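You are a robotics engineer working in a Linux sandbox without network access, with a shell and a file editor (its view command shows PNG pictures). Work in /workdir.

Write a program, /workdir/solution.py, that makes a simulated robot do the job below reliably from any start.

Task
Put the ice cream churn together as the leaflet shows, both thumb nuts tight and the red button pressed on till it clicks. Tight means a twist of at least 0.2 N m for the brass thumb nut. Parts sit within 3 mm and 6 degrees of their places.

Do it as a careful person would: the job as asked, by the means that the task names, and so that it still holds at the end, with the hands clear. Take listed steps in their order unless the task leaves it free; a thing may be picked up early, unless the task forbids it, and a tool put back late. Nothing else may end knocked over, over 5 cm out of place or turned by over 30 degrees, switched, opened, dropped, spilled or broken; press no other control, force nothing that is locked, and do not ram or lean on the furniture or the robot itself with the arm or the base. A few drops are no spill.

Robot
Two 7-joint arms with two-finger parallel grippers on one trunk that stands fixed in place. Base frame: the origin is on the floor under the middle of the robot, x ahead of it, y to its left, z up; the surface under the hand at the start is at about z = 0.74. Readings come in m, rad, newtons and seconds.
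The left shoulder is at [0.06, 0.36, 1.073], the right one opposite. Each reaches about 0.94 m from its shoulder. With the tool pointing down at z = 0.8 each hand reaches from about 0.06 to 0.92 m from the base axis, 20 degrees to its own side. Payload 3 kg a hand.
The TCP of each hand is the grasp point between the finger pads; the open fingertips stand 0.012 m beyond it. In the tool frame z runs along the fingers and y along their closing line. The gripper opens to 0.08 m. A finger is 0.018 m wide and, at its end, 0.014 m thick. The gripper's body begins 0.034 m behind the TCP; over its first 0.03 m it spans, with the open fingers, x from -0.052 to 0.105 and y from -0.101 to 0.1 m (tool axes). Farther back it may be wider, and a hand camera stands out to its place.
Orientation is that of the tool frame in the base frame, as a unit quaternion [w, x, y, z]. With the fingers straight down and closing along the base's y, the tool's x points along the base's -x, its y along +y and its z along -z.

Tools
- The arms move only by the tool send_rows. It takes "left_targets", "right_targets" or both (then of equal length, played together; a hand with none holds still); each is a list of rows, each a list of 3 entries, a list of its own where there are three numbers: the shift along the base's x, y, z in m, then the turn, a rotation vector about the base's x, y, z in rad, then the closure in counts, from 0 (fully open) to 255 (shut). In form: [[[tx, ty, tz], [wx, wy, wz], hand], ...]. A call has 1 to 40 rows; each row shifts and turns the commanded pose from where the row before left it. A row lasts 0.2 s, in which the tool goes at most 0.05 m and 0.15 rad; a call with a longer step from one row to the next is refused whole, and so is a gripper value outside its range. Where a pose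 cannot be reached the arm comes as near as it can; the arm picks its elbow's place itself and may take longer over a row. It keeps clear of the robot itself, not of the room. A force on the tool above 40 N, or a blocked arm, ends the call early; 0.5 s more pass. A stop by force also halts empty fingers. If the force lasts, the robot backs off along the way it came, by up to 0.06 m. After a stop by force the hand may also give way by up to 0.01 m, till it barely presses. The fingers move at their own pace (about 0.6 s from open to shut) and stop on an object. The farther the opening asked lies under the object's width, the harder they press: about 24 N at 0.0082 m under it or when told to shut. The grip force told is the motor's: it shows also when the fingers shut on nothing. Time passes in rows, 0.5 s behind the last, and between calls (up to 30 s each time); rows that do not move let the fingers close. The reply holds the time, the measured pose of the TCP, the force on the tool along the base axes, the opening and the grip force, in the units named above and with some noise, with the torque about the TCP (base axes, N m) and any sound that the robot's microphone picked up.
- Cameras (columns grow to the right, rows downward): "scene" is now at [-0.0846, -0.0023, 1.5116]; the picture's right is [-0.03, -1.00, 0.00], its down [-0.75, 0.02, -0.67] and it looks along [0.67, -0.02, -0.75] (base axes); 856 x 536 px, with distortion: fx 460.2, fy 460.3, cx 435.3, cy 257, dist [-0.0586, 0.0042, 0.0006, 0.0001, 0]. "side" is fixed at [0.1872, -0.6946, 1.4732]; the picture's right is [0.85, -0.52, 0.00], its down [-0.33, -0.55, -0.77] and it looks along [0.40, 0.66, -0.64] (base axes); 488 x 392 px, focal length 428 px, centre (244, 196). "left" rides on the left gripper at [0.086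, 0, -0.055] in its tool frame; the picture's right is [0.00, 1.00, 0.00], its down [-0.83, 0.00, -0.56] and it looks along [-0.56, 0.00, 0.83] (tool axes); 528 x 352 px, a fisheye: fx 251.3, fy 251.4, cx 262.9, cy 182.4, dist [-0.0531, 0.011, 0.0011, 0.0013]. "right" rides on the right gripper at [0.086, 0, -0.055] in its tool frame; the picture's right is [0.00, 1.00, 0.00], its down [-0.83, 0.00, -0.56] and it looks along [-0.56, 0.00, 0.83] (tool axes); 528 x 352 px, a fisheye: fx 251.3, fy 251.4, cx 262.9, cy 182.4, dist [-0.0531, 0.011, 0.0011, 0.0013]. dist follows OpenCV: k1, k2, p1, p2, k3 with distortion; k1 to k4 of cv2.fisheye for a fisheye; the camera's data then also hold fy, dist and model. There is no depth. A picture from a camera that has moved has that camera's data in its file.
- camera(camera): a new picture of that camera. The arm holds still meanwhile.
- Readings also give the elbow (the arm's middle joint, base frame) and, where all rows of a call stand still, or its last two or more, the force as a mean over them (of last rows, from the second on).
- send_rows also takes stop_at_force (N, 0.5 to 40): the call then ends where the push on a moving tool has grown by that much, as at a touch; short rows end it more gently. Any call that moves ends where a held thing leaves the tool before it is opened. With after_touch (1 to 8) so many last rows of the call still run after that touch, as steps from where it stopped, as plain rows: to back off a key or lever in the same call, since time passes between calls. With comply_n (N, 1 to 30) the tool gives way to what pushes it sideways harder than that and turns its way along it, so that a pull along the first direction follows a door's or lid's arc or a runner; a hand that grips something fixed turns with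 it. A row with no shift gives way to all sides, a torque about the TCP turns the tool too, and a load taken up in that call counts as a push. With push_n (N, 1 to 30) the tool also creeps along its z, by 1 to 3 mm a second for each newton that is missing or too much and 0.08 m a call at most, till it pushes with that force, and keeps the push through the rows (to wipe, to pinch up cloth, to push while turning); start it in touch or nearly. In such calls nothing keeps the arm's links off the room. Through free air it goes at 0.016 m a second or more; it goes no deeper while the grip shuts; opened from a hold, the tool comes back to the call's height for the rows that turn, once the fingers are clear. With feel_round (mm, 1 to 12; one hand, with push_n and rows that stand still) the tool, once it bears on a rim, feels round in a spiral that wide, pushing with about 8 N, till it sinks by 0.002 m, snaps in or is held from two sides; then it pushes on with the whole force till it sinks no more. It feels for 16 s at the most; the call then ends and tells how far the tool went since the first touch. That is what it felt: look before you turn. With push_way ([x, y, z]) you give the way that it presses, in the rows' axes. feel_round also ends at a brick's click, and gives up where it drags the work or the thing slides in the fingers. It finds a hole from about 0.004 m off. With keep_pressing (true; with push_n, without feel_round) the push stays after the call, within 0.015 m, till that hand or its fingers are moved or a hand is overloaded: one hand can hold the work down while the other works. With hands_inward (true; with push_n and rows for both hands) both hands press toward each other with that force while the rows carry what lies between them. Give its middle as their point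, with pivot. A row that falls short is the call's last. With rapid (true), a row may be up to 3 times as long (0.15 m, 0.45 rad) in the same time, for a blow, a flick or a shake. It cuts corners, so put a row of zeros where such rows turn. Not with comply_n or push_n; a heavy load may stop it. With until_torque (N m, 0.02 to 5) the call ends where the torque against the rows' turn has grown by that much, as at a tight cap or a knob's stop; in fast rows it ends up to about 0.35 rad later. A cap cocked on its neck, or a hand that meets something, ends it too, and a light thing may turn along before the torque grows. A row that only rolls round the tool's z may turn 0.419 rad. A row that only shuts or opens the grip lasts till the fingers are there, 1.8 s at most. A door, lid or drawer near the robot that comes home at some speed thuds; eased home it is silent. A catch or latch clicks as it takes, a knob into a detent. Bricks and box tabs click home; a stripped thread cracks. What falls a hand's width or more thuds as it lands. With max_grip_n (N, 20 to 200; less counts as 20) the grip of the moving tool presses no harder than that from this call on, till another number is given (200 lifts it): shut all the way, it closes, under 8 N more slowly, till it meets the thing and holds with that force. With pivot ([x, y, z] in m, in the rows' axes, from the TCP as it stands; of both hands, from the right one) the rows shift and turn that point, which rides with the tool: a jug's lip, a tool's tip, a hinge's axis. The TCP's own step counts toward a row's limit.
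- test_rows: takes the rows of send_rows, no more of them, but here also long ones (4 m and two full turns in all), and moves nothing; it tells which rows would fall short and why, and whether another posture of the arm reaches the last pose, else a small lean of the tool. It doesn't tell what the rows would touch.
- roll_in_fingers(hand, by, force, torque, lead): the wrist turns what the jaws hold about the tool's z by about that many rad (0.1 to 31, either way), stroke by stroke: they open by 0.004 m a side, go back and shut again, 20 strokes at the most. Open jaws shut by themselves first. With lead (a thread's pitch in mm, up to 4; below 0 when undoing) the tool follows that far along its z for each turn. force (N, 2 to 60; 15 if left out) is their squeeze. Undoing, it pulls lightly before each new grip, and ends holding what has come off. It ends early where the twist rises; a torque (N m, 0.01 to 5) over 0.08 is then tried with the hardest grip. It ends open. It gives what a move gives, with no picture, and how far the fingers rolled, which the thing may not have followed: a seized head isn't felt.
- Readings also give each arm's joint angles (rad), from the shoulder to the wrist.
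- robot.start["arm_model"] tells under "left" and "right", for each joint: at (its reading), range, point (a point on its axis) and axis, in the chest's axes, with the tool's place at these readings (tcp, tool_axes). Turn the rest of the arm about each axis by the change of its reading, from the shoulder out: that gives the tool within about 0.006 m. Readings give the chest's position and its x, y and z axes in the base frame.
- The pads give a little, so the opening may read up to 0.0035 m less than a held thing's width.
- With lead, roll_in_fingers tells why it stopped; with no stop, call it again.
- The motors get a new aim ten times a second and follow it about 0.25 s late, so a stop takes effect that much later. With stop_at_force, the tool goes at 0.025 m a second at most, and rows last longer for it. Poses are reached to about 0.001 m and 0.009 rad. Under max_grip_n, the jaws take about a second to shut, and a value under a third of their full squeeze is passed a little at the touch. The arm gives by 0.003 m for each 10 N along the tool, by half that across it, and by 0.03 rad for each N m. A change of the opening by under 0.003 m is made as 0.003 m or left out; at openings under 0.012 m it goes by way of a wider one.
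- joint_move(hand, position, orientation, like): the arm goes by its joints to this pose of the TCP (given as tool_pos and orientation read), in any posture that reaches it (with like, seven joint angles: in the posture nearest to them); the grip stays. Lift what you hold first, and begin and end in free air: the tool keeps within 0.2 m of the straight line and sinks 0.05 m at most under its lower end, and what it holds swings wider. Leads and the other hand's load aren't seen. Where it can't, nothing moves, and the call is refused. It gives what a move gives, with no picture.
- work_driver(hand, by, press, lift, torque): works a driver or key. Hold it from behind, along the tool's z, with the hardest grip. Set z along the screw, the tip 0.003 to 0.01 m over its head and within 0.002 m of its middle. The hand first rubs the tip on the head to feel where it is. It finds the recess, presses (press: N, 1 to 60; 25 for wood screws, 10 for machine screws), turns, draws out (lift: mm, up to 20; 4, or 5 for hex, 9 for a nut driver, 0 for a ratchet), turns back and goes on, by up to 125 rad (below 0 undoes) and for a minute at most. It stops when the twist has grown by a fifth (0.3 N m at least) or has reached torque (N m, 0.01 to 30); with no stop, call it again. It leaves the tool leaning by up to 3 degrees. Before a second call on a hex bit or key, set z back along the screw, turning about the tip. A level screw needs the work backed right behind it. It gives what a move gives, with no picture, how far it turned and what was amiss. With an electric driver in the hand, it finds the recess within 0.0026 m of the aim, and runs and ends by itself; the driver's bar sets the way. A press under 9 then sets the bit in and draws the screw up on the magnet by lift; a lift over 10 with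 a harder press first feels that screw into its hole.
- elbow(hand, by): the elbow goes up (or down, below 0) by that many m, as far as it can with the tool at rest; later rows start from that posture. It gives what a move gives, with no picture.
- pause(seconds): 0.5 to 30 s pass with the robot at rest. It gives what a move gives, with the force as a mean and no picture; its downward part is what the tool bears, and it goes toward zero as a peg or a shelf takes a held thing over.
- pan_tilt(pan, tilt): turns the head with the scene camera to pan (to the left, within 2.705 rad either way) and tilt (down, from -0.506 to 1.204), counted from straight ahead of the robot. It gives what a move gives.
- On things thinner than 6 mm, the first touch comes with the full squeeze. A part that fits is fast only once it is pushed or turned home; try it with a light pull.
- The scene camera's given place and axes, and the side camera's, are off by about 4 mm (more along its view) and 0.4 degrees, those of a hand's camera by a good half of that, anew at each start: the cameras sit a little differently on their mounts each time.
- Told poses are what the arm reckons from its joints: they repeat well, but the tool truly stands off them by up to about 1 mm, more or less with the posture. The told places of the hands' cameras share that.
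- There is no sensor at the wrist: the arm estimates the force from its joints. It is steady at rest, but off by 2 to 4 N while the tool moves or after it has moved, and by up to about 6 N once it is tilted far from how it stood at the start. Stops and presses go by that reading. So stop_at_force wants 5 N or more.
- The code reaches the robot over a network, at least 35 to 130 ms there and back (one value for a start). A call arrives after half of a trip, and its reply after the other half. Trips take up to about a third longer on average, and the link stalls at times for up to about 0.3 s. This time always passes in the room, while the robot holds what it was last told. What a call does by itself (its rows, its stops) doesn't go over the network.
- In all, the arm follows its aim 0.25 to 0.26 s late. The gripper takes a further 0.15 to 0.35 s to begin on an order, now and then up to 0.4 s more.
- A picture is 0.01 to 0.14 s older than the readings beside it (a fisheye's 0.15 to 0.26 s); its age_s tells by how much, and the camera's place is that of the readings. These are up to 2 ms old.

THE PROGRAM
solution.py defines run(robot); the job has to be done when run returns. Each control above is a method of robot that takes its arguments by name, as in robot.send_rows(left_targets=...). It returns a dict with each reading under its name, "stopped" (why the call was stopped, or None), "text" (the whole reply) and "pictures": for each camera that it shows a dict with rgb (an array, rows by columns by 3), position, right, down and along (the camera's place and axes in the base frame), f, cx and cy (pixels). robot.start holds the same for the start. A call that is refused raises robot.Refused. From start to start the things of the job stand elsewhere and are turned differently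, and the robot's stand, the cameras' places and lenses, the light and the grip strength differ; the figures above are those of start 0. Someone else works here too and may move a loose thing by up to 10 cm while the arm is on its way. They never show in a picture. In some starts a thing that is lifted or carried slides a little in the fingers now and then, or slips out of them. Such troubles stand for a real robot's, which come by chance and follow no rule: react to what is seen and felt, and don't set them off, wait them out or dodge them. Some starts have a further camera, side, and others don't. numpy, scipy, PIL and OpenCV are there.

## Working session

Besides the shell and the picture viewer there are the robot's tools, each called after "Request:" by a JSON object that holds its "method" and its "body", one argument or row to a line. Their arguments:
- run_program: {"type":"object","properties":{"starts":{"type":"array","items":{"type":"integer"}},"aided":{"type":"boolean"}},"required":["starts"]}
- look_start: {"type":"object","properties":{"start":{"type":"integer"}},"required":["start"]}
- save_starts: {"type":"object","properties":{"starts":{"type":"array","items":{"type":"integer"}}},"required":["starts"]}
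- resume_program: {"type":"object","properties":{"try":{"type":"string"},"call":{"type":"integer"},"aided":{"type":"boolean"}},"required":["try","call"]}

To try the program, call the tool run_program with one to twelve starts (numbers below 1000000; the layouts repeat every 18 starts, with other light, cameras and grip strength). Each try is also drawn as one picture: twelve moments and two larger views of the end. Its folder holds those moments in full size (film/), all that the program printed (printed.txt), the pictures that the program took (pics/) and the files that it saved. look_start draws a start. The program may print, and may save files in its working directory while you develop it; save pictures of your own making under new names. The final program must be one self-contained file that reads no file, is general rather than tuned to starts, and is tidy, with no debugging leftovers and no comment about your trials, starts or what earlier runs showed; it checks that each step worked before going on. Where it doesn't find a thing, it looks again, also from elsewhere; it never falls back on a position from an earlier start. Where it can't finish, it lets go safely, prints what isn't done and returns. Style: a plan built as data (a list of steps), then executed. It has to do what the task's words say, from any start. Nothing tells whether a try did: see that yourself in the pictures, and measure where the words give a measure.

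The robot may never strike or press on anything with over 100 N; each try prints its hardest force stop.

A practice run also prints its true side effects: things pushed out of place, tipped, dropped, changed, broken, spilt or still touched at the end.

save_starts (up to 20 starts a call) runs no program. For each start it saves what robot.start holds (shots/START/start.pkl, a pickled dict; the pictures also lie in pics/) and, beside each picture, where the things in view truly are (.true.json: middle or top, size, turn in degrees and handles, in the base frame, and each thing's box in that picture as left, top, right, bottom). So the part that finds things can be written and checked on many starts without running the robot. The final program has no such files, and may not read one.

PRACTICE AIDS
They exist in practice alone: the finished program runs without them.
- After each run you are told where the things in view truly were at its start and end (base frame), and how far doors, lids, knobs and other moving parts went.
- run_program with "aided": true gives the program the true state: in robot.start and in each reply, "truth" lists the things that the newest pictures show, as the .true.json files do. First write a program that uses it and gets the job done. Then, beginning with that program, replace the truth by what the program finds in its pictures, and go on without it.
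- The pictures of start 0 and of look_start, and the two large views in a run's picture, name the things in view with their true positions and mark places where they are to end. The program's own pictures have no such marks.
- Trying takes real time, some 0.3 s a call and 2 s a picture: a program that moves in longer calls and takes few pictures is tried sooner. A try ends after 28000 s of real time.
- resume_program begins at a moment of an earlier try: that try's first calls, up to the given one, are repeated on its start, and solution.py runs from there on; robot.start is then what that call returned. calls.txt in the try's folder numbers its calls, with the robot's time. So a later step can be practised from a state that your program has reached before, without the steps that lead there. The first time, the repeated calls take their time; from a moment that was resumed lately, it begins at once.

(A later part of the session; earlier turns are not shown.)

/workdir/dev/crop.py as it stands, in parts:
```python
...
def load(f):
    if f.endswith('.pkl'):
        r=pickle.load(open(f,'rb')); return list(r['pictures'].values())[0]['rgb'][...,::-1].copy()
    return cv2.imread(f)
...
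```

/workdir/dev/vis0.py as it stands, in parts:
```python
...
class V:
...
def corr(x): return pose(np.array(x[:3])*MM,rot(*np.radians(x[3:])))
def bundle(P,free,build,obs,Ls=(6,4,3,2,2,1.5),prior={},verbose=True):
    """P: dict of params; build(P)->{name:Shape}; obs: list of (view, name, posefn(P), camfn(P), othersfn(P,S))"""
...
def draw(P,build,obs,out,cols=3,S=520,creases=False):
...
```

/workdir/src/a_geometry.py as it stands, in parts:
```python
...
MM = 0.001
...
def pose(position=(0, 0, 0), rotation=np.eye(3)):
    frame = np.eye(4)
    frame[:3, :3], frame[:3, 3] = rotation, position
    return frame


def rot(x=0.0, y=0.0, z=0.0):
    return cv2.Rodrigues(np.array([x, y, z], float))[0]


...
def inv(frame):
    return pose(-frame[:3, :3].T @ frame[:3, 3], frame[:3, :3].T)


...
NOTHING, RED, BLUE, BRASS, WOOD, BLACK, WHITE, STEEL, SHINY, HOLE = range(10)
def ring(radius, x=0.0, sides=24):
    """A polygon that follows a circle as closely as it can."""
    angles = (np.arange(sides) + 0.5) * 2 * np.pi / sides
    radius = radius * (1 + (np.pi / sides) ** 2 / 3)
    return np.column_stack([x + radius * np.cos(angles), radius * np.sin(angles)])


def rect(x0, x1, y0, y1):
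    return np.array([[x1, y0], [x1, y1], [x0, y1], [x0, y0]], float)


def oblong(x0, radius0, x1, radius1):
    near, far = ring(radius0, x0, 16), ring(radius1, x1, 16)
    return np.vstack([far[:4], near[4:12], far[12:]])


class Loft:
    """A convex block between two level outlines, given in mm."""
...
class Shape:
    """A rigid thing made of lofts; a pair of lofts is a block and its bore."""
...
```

View /workdir/view/b.png

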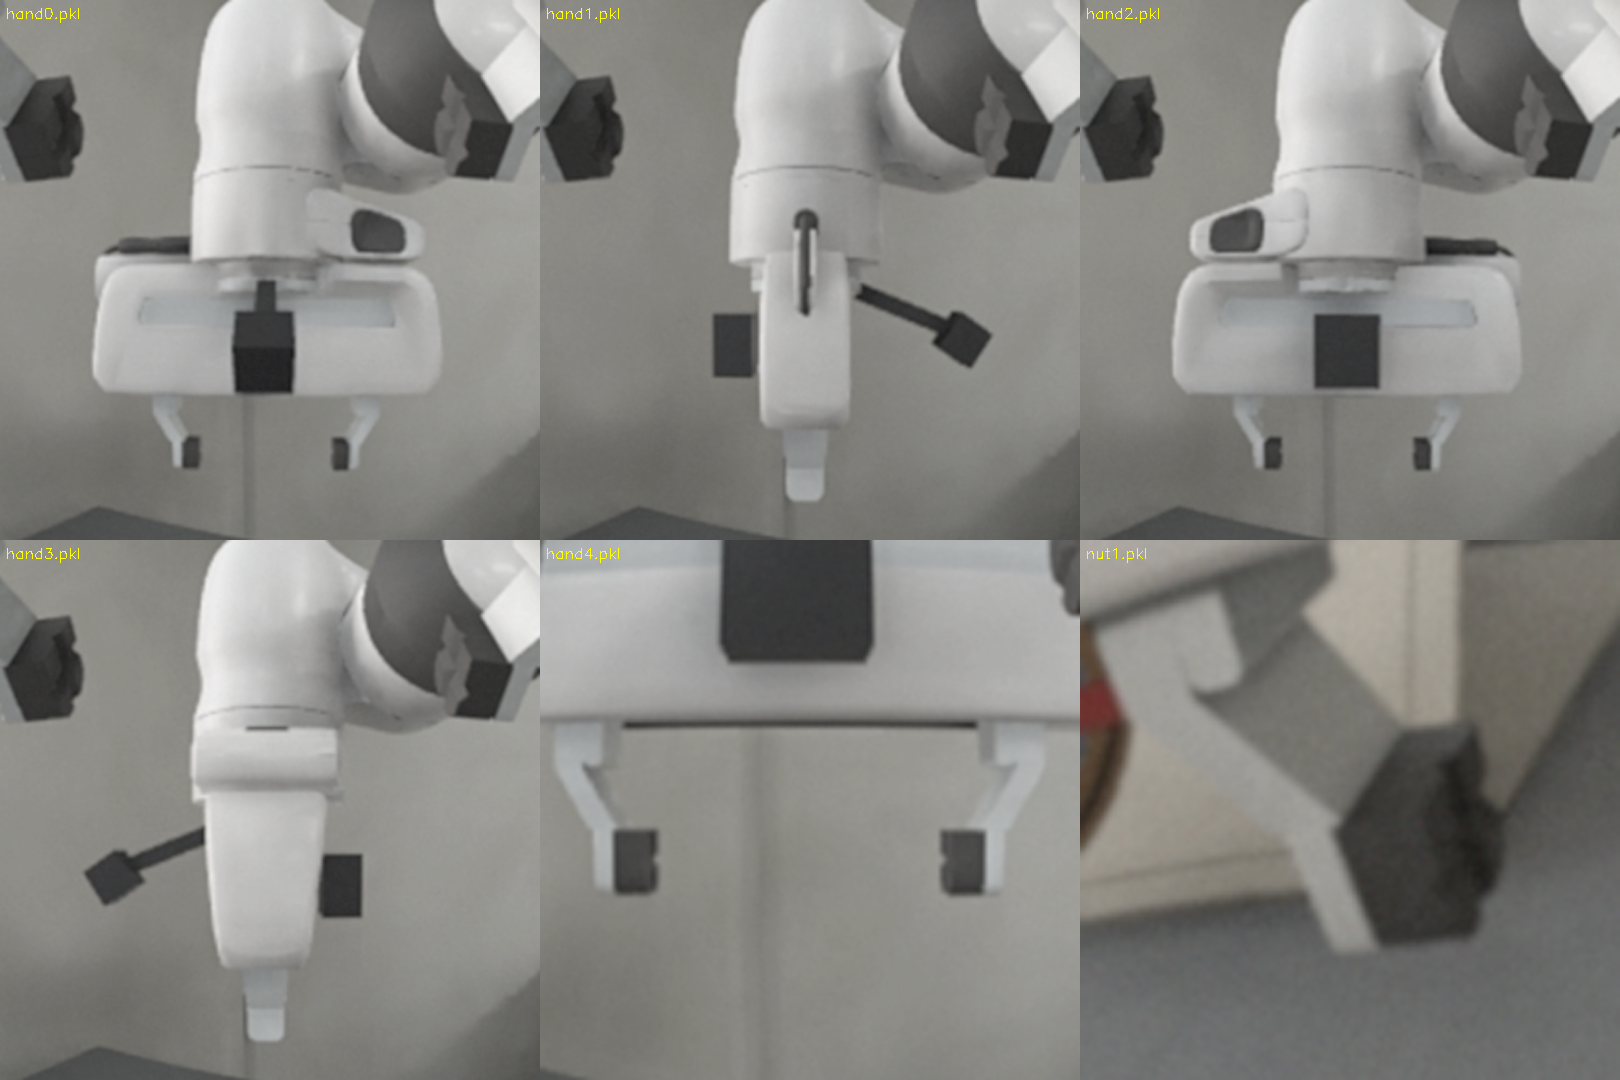

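```bash
cd /workdir
cat > dev/m_all.py <<'E'
exec(open('/workdir/dev/vis0.py').read())
from functools import lru_cache
def lobes(a,b):
    t=np.radians((np.arange(8)[:,None]*45+[-b,b]).ravel()); return a*np.column_stack([np.cos(t),np.sin(t)])
def mk(name,g):
    if name=='pail':
        ears=[]
        for s in (1,-1):
            x0,x1=sorted((s*79,s*g.ex))
            ears+= [Loft(RED,g.ez0,g.ez,rect(x0,x1,-g.ey,g.ey)),Loft(STEEL,g.ez,g.sz-2,ring(g.sr,s*g.sx,12)),Loft(STEEL,g.sz-2,g.sz,ring(g.sr,s*g.sx,12),ring(g.st,s*g.sx,12))]
        return Shape((Loft(WOOD,0,g.h,ring(g.r0,0,48),ring(g.r1,0,48)),Loft(HOLE,10,g.h,ring(61,0,48),ring(g.i1,0,48))),
        (Loft(HOLE,10,g.rz,ring(g.ro,0,48),top=SHINY),Loft(HOLE,10,g.rz,ring(g.ri,0,48))),*ears)
    if name=='bri':
        return Shape(*[(Loft(RED,0,g.t,oblong(*((15,g.w0,g.hx,g.w1) if s>0 else (-g.hx,g.w1,-15,g.w0)))),Loft(HOLE,0,g.t,ring(g.hr,s*g.hx,12))) for s in (1,-1)],
          (Loft(RED,0,g.bt,ring(g.br)),Loft(HOLE,0,g.bt,ring(g.cr))),(Loft(RED,g.bt,g.h,ring(g.r0),ring(g.r1)),Loft(HOLE,g.bt,g.h,ring(g.cr))))
    if name=='cra':
        sq=rect(-g.s,g.s,-g.s,g.s)
        return Shape((Loft(BLACK,0,g.h,ring(g.r)),Loft(HOLE,0,g.h,sq)),(Loft(BLACK,0,g.t,oblong(0,g.w0,g.l,g.w1)),Loft(HOLE,0,g.t,sq)),
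          Loft(WOOD,g.t,g.k1,ring(g.r0,g.l),ring(g.r1,g.l)),Loft(WOOD,g.k1,g.k2,ring(g.r1,g.l),ring(g.r2,g.l)))
    if name=='nut': return Shape((Loft(BRASS,0,g.h,lobes(g.r0,g.b),lobes(g.r,g.b)),Loft(HOLE,0,g.h,ring(g.hr,0,12))))
    if name=='but': return Shape(Loft(RED,0,g.h1,ring(g.r0),ring(g.r)),Loft(RED,g.h1,g.h,ring(g.r),ring(g.r2)))
    if name=='lid': return Shape(Loft(BLUE,g.z0,g.z1,ring(g.r,0,36)),(Loft(BLUE,g.z1,g.h,ring(g.k),top=SHINY),Loft(HOLE,g.z1,g.h,ring(g.hr))))
    if name=='fin':
        out=[]
        for s in (1,-1):
            r=lambda w,a,b:rect(g.cx-w,g.cx+w,*sorted((g.cy+s*(40+a),g.cy+s*(40+b))))
            out+=[Loft(BLACK,g.z0,g.z1,r(g.w,g.a,g.b)),Loft(WHITE,g.z0,g.z2,r(g.w,g.b,g.c)),Loft(WHITE,-24,g.z0,r(g.w2,g.d,g.e),r(g.w,g.b,g.c))]
        return Shape(*out,spacing=.7*MM)
@lru_cache(500)
def mk2(name,items): return mk(name,type('g',(),dict(items)))
D=dict(pail=dict(h=125.6,r0=70,r1=82,i1=73,rz=24,ro=50.4,ri=46,ex=106,ey=13,ez=125,ez0=115,sz=150,sr=3,st=1.5,sx=94),
 bri=dict(t=8,w0=12,w1=12,hx=94,hr=3.6,bt=8,br=27,cr=6.5,h=26,r0=22,r1=22),
 cra=dict(s=4.4,h=16,r=12.5,t=6,w0=12.5,w1=9,l=60,k1=32,k2=44,r0=7,r1=10,r2=8),
 nut=dict(h=16,r=13.5,r0=13.5,b=3,hr=3),but=dict(h1=14,h=16,r=10,r0=10,r2=8),lid=dict(z0=6,z1=9,r=45,h=28,k=14,hr=6.5),
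 fin=dict(cx=0,cy=0,w=8.75,w2=10.5,a=.5,b=10.4,c=15,d=18,e=25,z0=-5.5,z1=12,z2=11.5))
def build(P): return {n:mk2(n,tuple((k,P[f'{n}.{k}']) for k in D[n])) for n in D}
if __name__=='__main__':
    P={f'{n}.{k}':v for n in D for k,v in D[n].items()}; prior={k:1.5 for k in P}
    y=np.radians(54)
    for n,p in dict(pail=(566,86,-94),bri=(653,-288,-18),cra=(466-29*np.cos(y),-355-29*np.sin(y),54),nut=(674,-132,-59),but=(458,-126,0),lid=(497,525,0)).items():
        P.update({n+'.X':p[0],n+'.Y':p[1],n+'.A':p[2]})
    for c in 'LR': P.update({f'{c}{i}':0 for i in range(6)})
    obs=[]
    def add(n,f):
        v=V(f'runs/005_start20/{f}.pkl'); c=v.cam[0].upper(); k='_'+f
        for a in 'xyz': P[k+a]=0; prior[k+a]=.15
        obs.append((v,n,lambda P:pose(np.array([P[n+'.X']+P[k+'x'],P[n+'.Y']+P[k+'y'],740+P[k+'z']])*MM,rot(z=np.radians(P[n+'.A']))),lambda P:corr([P[f'{c}{i}'] for i in range(6)]),lambda P,S:[(S['fin'],v.told@inv(MOUNT[c]))]))
        if f[-1] in '13': obs.append((v,'fin',lambda P:v.told@inv(MOUNT[c]),obs[-1][3],None))
    MOUNT={}
    st=pickle.load(open('shots/20/start.pkl','rb'))
    for h in ('left','right'):
        q=st[h+'_orientation']; MOUNT[h[0].upper()]=M=inv(pose(st[h+'_tool_pos'],Rotation.from_quat(q[1:]+q[:1]).as_matrix()))@V('shots/20/start.pkl',h).told; print(M.round(4))
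    for n in ('bri','cra','nut','but','lid'):
        for i in range(5): add(n,f'{n}{i}')
    for i in range(4): add('pail',f'pail{i}'); add('pail',f'pailL{i}')
    pos=[k for k in P if k[-2:] in('.X','.Y','.A') or k[0] in 'LR']
    P=bundle(P,pos,build,obs,Ls=(10,8,5,3),prior=prior)
    P=bundle(P,[k for k in P if k not in ('fin.cx','fin.cy')],build,obs,Ls=(4,3,2,2,1.5),prior=prior)
    print({k[1:-1]:tuple(round(P[k[:-1]+a],1).item() for a in 'xyz') for k in P if k[0]=='_' and k[-1]=='x'})
    pickle.dump(P,open('dev/P20.pkl','wb'))
    sel=[o for o in obs if o[0].name[-5]=='4']+[o for o in obs if o[1]=='fin'][:1]
    draw(P,build,sel,'view/a.png',3,520,True)
E
```

```text
(no output)
```

Request:
{"method": "save_starts", "body": {
  "starts": [18,19,20,21,22,23,24,25,26,27,28,29,30,31,32,33,34,35]
}}

```text
shots/18: start.pkl, pics/000_scene.true.json, pics/000_right.true.json, pics/000_left.true.json, pics/000_side.true.json
shots/19: start.pkl, pics/000_scene.true.json, pics/000_right.true.json, pics/000_left.true.json, pics/000_side.true.json
shots/20: start.pkl, pics/000_scene.true.json, pics/000_right.true.json, pics/000_left.true.json, pics/000_side.true.json
shots/21: start.pkl, pics/000_scene.true.json, pics/000_right.true.json, pics/000_left.true.json, pics/000_side.true.json
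shots/22: start.pkl, pics/000_scene.true.json, pics/000_right.true.json, pics/000_left.true.json, pics/000_side.true.json
shots/23: start.pkl, pics/000_scene.true.json, pics/000_right.true.json, pics/000_left.true.json, pics/000_side.true.json
shots/24: start.pkl, pics/000_scene.true.json, pics/000_right.true.json, pics/000_left.true.json, pics/000_side.true.json
shots/25: start.pkl, pics/000_scene.true.json, pics/000_right.true.json, pics/000_left.true.json, pics/000_side.true.json
shots/26: start.pkl, pics/000_scene.true.json, pics/000_right.true.json, pics/000_left.true.json, pics/000_side.true.json
shots/27: start.pkl, pics/000_scene.true.json, pics/000_right.true.json, pics/000_left.true.json, pics/000_side.true.json
shots/28: start.pkl, pics/000_scene.true.json, pics/000_right.true.json, pics/000_left.true.json, pics/000_side.true.json
shots/29: start.pkl, pics/000_scene.true.json, pics/000_right.true.json, pics/000_left.true.json, pics/000_side.true.json
shots/30: start.pkl, pics/000_scene.true.json, pics/000_right.true.json, pics/000_left.true.json, pics/000_side.true.json
shots/31: start.pkl, pics/000_scene.true.json, pics/000_right.true.json, pics/000_left.true.json, pics/000_side.true.json
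shots/32: start.pkl, pics/000_scene.true.json, pics/000_right.true.json, pics/000_left.true.json, pics/000_side.true.json
shots/33: start.pkl, pics/000_scene.true.json, pics/000_right.true.json, pics/000_left.true.json, pics/000_side.true.json
shots/34: start.pkl, pics/000_scene.true.json, pics/000_right.true.json, pics/000_left.true.json, pics/000_side.true.json
shots/35: start.pkl, pics/000_scene.true.json, pics/000_right.true.json, pics/000_left.true.json, pics/000_side.true.json
```

```bash
cd /workdir; time python3 dev/m_all.py; python3 - <<'E'
exec(open('/workdir/dev/vis0.py').read())
A=[]
for s in range(36):
    st=pickle.load(open(f'shots/{s}/start.pkl','rb'))
    for h in ('left','right'):
        q=st[h+'_orientation']; v=V(f'shots/{s}/start.pkl',h); M=inv(pose(st[h+'_tool_pos'],Rotation.from_quat(q[1:]+q[:1]).as_matrix()))@v.told
        A.append([*M[:3,3]*1000,*M[:3,2],*M[:3,0],*v.f,*v.c,*v.rgb.shape[:2],*st['pictures']['scene']['rgb'].shape[:2],'side' in st['pictures']])
np.set_printoptions(suppress=True,precision=3,linewidth=200); A=np.array(A); print(A.mean(0),A.std(0),sep='\n')
E
```

```text
[[ 8.000e-04 -8.276e-01 -5.613e-01  8.620e-02]
 [ 1.000e+00  8.000e-04  4.000e-04  6.000e-04]
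 [ 1.000e-04 -5.613e-01  8.276e-01 -5.440e-02]
 [ 0.000e+00  0.000e+00  0.000e+00  1.000e+00]]
[[ 5.000e-04 -8.277e-01 -5.612e-01  8.590e-02]
 [ 1.000e+00  5.000e-04  1.000e-04  1.000e-04]
 [ 2.000e-04 -5.612e-01  8.277e-01 -5.400e-02]
 [ 0.000e+00  0.000e+00  0.000e+00  1.000e+00]]
n 26037 med 0.656 inl 0.48
pail.X=565.40(0.02) pail.Y=86.99(0.02) pail.A=-93.91(0.03) bri.X=651.96(0.06) bri.Y=-287.31(0.03) bri.A=-17.87(0.04) cra.X=448.34(0.06) cra.Y=-378.48(0.06) cra.A=54.34(0.09) nut.X=673.52(0.07) nut.Y=-131.09(0.06) nut.A=-59.30(1.09) but.X=457.13(0.06) but.Y=-125.59(0.05) but.A=6.36(2.56) lid.X=496.10(0.04) lid.Y=525.66(0.04) lid.A=-1.30(0.79) L0=-1.43(0.06) L1=1.32(0.04) L2=-1.20(0.03) L3=-0.12(0.01) L4=0.18(0.02) L5=0.30(0.03) R0=-0.59(0.05) R1=0.03(0.03) R2=-1.43(0.02) R3=-0.11(0.01) R4=0.12(0.02) R5=-0.26(0.02)
n 26109 med 0.287 inl 0.75
pail.h=126.38(0.13) pail.r0=65.36(0.23) pail.r1=81.31(0.08) pail.i1=72.52(0.07) pail.rz=25.45(0.24) pail.ro=50.26(0.06) pail.ri=45.32(0.06) pail.ex=105.03(0.12) pail.ey=12.37(0.08) pail.ez=126.19(0.18) pail.ez0=115.56(0.28) pail.sz=149.81(0.32) pail.sr=2.94(0.05) pail.st=2.45(0.16) pail.sx=93.52(0.11) bri.t=8.07(0.17) bri.w0=11.78(0.11) bri.w1=11.95(0.07) bri.hx=93.96(0.14) bri.hr=3.16(0.10) bri.bt=7.79(0.32) bri.br=27.59(0.08) bri.cr=6.63(0.09) bri.h=25.55(0.17) bri.r0=22.03(0.90) bri.r1=20.16(0.14) cra.s=4.28(0.09) cra.h=15.94(0.20) cra.r=12.55(0.11) cra.t=6.98(0.25) cra.w0=12.57(0.12) cra.w1=8.59(0.11) cra.l=59.89(0.13) cra.k1=29.67(0.61) cra.k2=41.86(0.30) cra.r0=6.35(0.17) cra.r1=9.93(0.13) cra.r2=9.52(0.15) nut.h=15.53(0.19) nut.r=13.03(0.11) nut.r0=13.46(0.18) nut.b=2.67(1.15) nut.hr=2.85(0.11) but.h1=13.44(0.19) but.h=14.83(0.77) but.r=9.73(0.06) but.r0=9.33(0.09) but.r2=7.37(1.33) lid.z0=7.15(0.20) lid.z1=11.58(0.18) lid.r=44.14(0.08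) lid.h=28.10(0.16) lid.k=13.33(0.08) lid.hr=6.42(0.08) fin.w=9.95(0.04) fin.w2=12.82(0.16) fin.a=0.91(0.06) fin.b=8.78(0.07) fin.c=13.96(0.08) fin.d=20.13(0.17) fin.e=24.48(0.19) fin.z0=-4.72(0.06) fin.z1=13.14(0.09) fin.z2=9.19(0.09) pail.X=565.23(0.06) pail.Y=86.85(0.06) pail.A=-93.88(0.04) bri.X=652.00(0.10) bri.Y=-287.70(0.08) bri.A=-17.91(0.04) cra.X=448.34(0.12) cra.Y=-378.28(0.11) cra.A=54.20(0.10) nut.X=673.44(0.13) nut.Y=-131.05(0.10) nut.A=-59.16(1.34) but.X=456.97(0.11) but.Y=-125.58(0.09) but.A=7.28(2.60) lid.X=495.29(0.10) lid.Y=525.70(0.09) lid.A=-2.45(0.86) L0=-1.96(0.09) L1=0.93(0.11) L2=0.47(0.12) L3=-0.30(0.03) L4=0.27(0.03) L5=0.10(0.03) R0=-0.47(0.07) R1=-0.82(0.11) R2=0.97(0.11) R3=-0.31(0.03) R4=0.11(0.03) R5=-0.11(0.02)
{'bri0': (0.0, 0.1, -0.0), 'bri1': (0.5, 0.4, 0.3), 'bri2': (-0.2, 0.1, 0.0), 'bri3': (-0.1, 0.0, 0.2), 'bri4': (-0.2, -0.6, -0.3), 'cra0': (0.1, 0.2, 0.0), 'cra1': (-0.0, -0.3, -0.0), 'cra2': (0.2, 0.0, 0.1), 'cra3': (-0.3, -0.0, 0.2), 'cra4': (0.0, 0.1, 0.0), 'nut0': (0.0, 0.1, 0.0), 'nut1': (0.1, -0.0, 0.1), 'nut2': (0.0, -0.1, -0.1), 'nut3': (-0.1, -0.0, 0.0), 'nut4': (-0.1, 0.0, -0.1), 'but0': (-0.0, 0.0, -0.0), 'but1': (-0.0, -0.1, -0.0), 'but2': (0.2, 0.1, 0.1), 'but3': (-0.0, 0.0, 0.0), 'but4': (-0.1, 0.0, -0.1), 'lid0': (0.1, -0.4, 0.1), 'lid1': (0.2, -0.3, 0.0), 'lid2': (0.1, 0.4, -0.1), 'lid3': (-0.4, 0.4, 0.1), 'lid4': (-0.0, -0.1, -0.1), 'pail0': (0.1, -0.0, -0.2), 'pailL0': (0.3, -0.0, 0.1), 'pail1': (-0.4, 0.0, 0.3), 'pailL1': (-0.1, 0.0, 0.1), 'pail2': (0.2, -0.3, -0.2), 'pailL2': (0.1, 0.4, -0.1), 'pail3': (-0.0, -0.3, -0.2), 'pailL3': (-0.2, 0.3, -0.1)}
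[ 85.818  -0.094 -54.299  -0.562   0.      0.827   0.      1.     -0.    251.3   251.4   262.4   181.9   352.    528.    536.    856.      1.   ]
[0.678 0.779 0.486 0.001 0.001 0.001 0.001 0.    0.001 0.    0.    0.    0.    0.    0.    0.    0.    0.   ]
real	0m11.542s
user	0m12.850s
sys	0m0.569s
```

View /workdir/view/a.png

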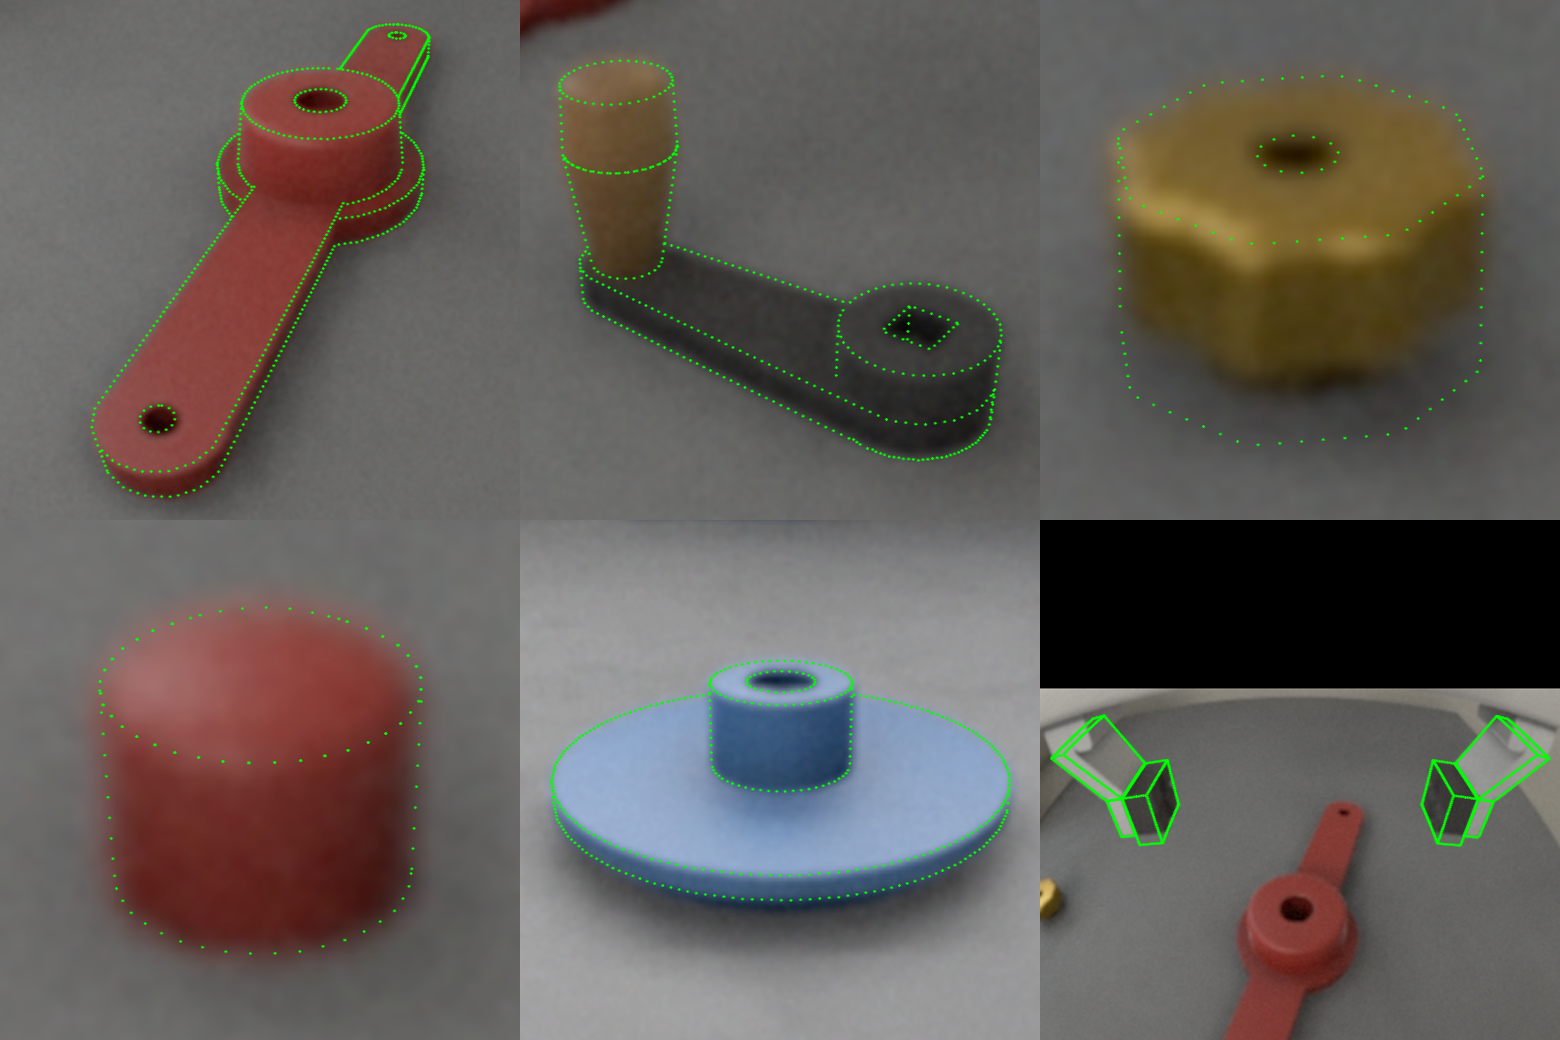

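```bash
cd /workdir; python3 - <<'E'
s=open('dev/m_all.py').read()
s=s.replace("return Shape((Loft(BRASS,0,g.h,lobes(g.r0,g.b),lobes(g.r,g.b)),Loft(HOLE,0,g.h,ring(g.hr,0,12))))","return Shape(Loft(BRASS,0,g.z0,ring(7)),(Loft(BRASS,g.z0,g.h,lobes(g.r,2)),Loft(HOLE,g.z0,g.h,ring(g.hr,0,12))))")
s=s.replace("nut=dict(h=16,r=13.5,r0=13.5,b=3,hr=3)","nut=dict(h=16,r=13.3,z0=5,hr=3)")
s=s.replace("out+=[Loft(BLACK,g.z0,g.z1,r(g.w,g.a,g.b)),Loft(WHITE,g.z0,g.z2,r(g.w,g.b,g.c)),Loft(WHITE,-24,g.z0,r(g.w2,g.d,g.e),r(g.w,g.b,g.c))]",
"out+=[Loft(BLACK,g.z0,g.z1,r(8.75,g.a,g.b)),Loft(WHITE,g.z3,g.z2,r(8.75,g.b,g.c)),Loft(WHITE,-24,g.z3,r(10.5,g.d,g.e),r(8.75,g.b,g.c))]")
s=s.replace("fin=dict(cx=0,cy=0,w=8.75,w2=10.5,a=.5,b=10.4,c=15,d=18,e=25,z0=-5.5,z1=12,z2=11.5)","fin=dict(cx=0,cy=0,a=.5,b=10.4,c=15,d=20,e=26,z0=-5.5,z1=9.5,z2=9.2,z3=-5.5),\n pad=dict(r=6,z1=135,s=4,z2=154,p=3.2,z3=161,h=163,w=38.5,t=2,bh=55,bt=6,bs=7,bb=6),can=dict(r=43,r0=42,i=40.5,h=88)")
s=s.replace("    if name=='fin':","""    if name=='can': return Shape((Loft(STEEL,0,g.h,ring(g.r0,0,36),ring(g.r,0,36),top=SHINY),Loft(HOLE,2,g.h,ring(g.i,0,36))))
    if name=='pad':
        bl=[]
        for z0,z1,a,b in ((0,g.bb,-g.w,g.w),(g.bh-g.bt,g.bh,-g.w,g.w),(0,g.bh,g.w-g.bs,g.w),(0,g.bh,-g.w,g.bs-g.w)):
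            bl+=[Loft(WHITE,z0,z1,rect(a,b,-g.t,g.t)),Loft(WHITE,z0,z1,rect(-g.t,g.t,a,b))]
        return Shape(Loft(WHITE,0,g.z1,ring(g.r,0,16)),Loft(WHITE,g.z1,g.z2,rect(-g.s,g.s,-g.s,g.s)),Loft(WHITE,g.z2,g.z3,ring(g.p,0,16)),Loft(WHITE,g.z3,g.h,ring(g.p,0,16),ring(1.8,0,16)),*bl)
    if name=='fin':""")
i=s.index("if __name__")
s=s[:i]+'''if __name__=='__main__':
    P={f'{n}.{k}':v for n in D for k,v in D[n].items()}; prior={k:1.5 for k in P}
    for k in ('pail.ex','pail.r1','pail.sx','bri.hx','cra.l'): prior[k]=.05
    y=np.radians(54)
    for n,p in dict(pail=(566,86,-94),bri=(653,-288,-18),cra=(466-29*np.cos(y),-355-29*np.sin(y),54),nut=(674,-132,-59),but=(458,-126,0),lid=(497,525,0),pail0=(604,-9,-93),pad0=(594,167,4),can0=(448,176,0)).items():
        P.update({n+'.X':p[0],n+'.Y':p[1],n+'.A':p[2]})
    for c in ('L','R','L0'): P.update({f'{c}{i}':0 for i in range(6)})
    obs=[]; fins=[]
    MOUNT=pose([.086,0,-.055],np.array([[0,-.8277,-.5612],[1,0,0],[0,-.5612,.8277]]))
    def add(n,f,d='runs/005_start20',t=''):
        v=V(f'{d}/{f}.pkl'); c=v.cam[0].upper()+t; k='_'+f+t
        for a in 'xyz': P[k+a]=0; prior[k+a]=.15
        obs.append((v,n,lambda P:pose(np.array([P[n+t+'.X']+P[k+'x'],P[n+t+'.Y']+P[k+'y'],740+P[k+'z']])*MM,rot(z=np.radians(P[n+t+'.A']))),lambda P:corr([P[f'{c}{i}'] for i in range(6)]),lambda P,S:[(S['fin'],v.told@inv(MOUNT))]))
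        fins.append((v,'fin',lambda P:v.told@inv(MOUNT),obs[-1][3],None))
    for n in ('bri','cra','nut','but','lid'):
        for i in range(5): add(n,f'{n}{i}')
    for i in range(4): add('pail',f'pail{i}'); add('pail',f'pailL{i}')
    for i in range(8): add('pail',f'pail{i}','runs/003_start0','0')
    for i in range(6): add('pad',f'pad{i}','runs/003_start0','0')
    for f in ('p012','p013','p014','p011'): add('can',f,'runs/002_start0','0')
    add('pad','p013','runs/002_start0','0'); add('pad','p015','runs/002_start0','0')
    pos=[k for k in P if k[-2:] in('.X','.Y','.A') or k[0] in 'LR']
    P=bundle(P,pos,build,obs,Ls=(10,8,5,3),prior=prior,verbose=False)
    P=bundle(P,[k for k in P if k[:3]=='pad'],build,[o for o in obs if o[1]=='pad'],Ls=(6,5,4,3),verbose=False)
    P=bundle(P,[k for k in P if k[:3]!='fin'],build,obs,Ls=(4,3,2,2,1.5),prior=prior)
    P=bundle(P,[k for k in P if k[:3]=='fin' and k!='fin.cx'],build,fins,Ls=(5,4,3,2,2,1.5),prior=prior)
    bundle(P,[k for k in P if k[0] in 'LR' and k[-1] in '012'],build,fins,Ls=(2,1.5))
    pickle.dump(P,open('dev/P20.pkl','wb'))
    draw(P,build,[obs[-1],obs[-2],obs[-5],obs[-11]],'view/a.png',4,420)
    draw(P,build,[fins[11]],'view/b.png',1,1680); cv2.imwrite('view/a.png',np.vstack([cv2.imread('view/a.png'),cv2.imread('view/b.png')[600:1080]]))
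'''
open('dev/m_all.py','w').write(s)
E
python3 dev/m_all.py | sed 's/([0-9.]*)//g'
```

```text
n 33946 med 0.27 inl 0.79
pail.h=125.22 pail.r0=70.32 pail.r1=81.84 pail.i1=73.00 pail.rz=23.58 pail.ro=50.48 pail.ri=45.76 pail.ex=105.96 pail.ey=12.72 pail.ez=124.67 pail.ez0=115.03 pail.sz=148.02 pail.sr=2.92 pail.st=2.82 pail.sx=94.04 bri.t=7.68 bri.w0=11.78 bri.w1=12.08 bri.hx=94.02 bri.hr=3.16 bri.bt=7.21 bri.br=27.72 bri.cr=6.68 bri.h=25.25 bri.r0=22.29 bri.r1=20.15 cra.s=4.30 cra.h=15.44 cra.r=12.67 cra.t=6.23 cra.w0=12.82 cra.w1=8.74 cra.l=60.00 cra.k1=29.66 cra.k2=41.51 cra.r0=6.34 cra.r1=10.02 cra.r2=9.50 nut.h=14.96 nut.r=13.14 nut.z0=5.33 nut.hr=2.86 but.h1=12.95 but.h=14.58 but.r=9.73 but.r0=9.55 but.r2=7.23 lid.z0=6.41 lid.z1=10.28 lid.r=44.67 lid.h=27.15 lid.k=13.62 lid.hr=6.50 pad.r=6.15 pad.z1=132.77 pad.s=4.06 pad.z2=153.47 pad.p=3.10 pad.z3=161.55 pad.h=162.95 pad.w=38.41 pad.t=1.94 pad.bh=60.46 pad.bt=12.71 pad.bs=7.05 pad.bb=9.34 can.r=42.81 can.r0=42.45 can.i=40.72 can.h=88.30 pail.X=565.39 pail.Y=86.95 pail.A=-93.74 bri.X=651.96 bri.Y=-287.80 bri.A=-17.66 cra.X=448.41 cra.Y=-378.42 cra.A=54.47 nut.X=673.50 nut.Y=-131.04 nut.A=-57.78 but.X=456.98 but.Y=-125.64 but.A=8.71 lid.X=495.62 lid.Y=526.10 lid.A=-1.48 pail0.X=604.09 pail0.Y=-9.16 pail0.A=-93.42 pad0.X=595.07 pad0.Y=166.21 pad0.A=3.87 can0.X=448.16 can0.Y=175.65 can0.A=-10.83 L0=-0.91 L1=0.22 L2=0.28 L3=-0.30 L4=0.12 L5=0.07 R0=-0.69 R1=-1.05 R2=0.91 R3=-0.27 R4=0.16 R5=-0.34 L00=-2.50 L01=-0.45 L02=-2.30 L03=-0.22 L04=-0.09 L05=0.00
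n 29342 med 0.373 inl 0.55
fin.cy=0.01 fin.a=0.45 fin.b=9.83 fin.c=15.05 fin.d=17.40 fin.e=27.08 fin.z0=-4.48 fin.z1=9.98 fin.z2=10.06 fin.z3=-3.81
n 29733 med 0.307 inl 0.56
L0=-1.04 L1=0.45 L2=0.09 R0=-0.70 R1=-1.23 R2=0.97 L00=-2.45 L01=-0.40 L02=-2.23
```

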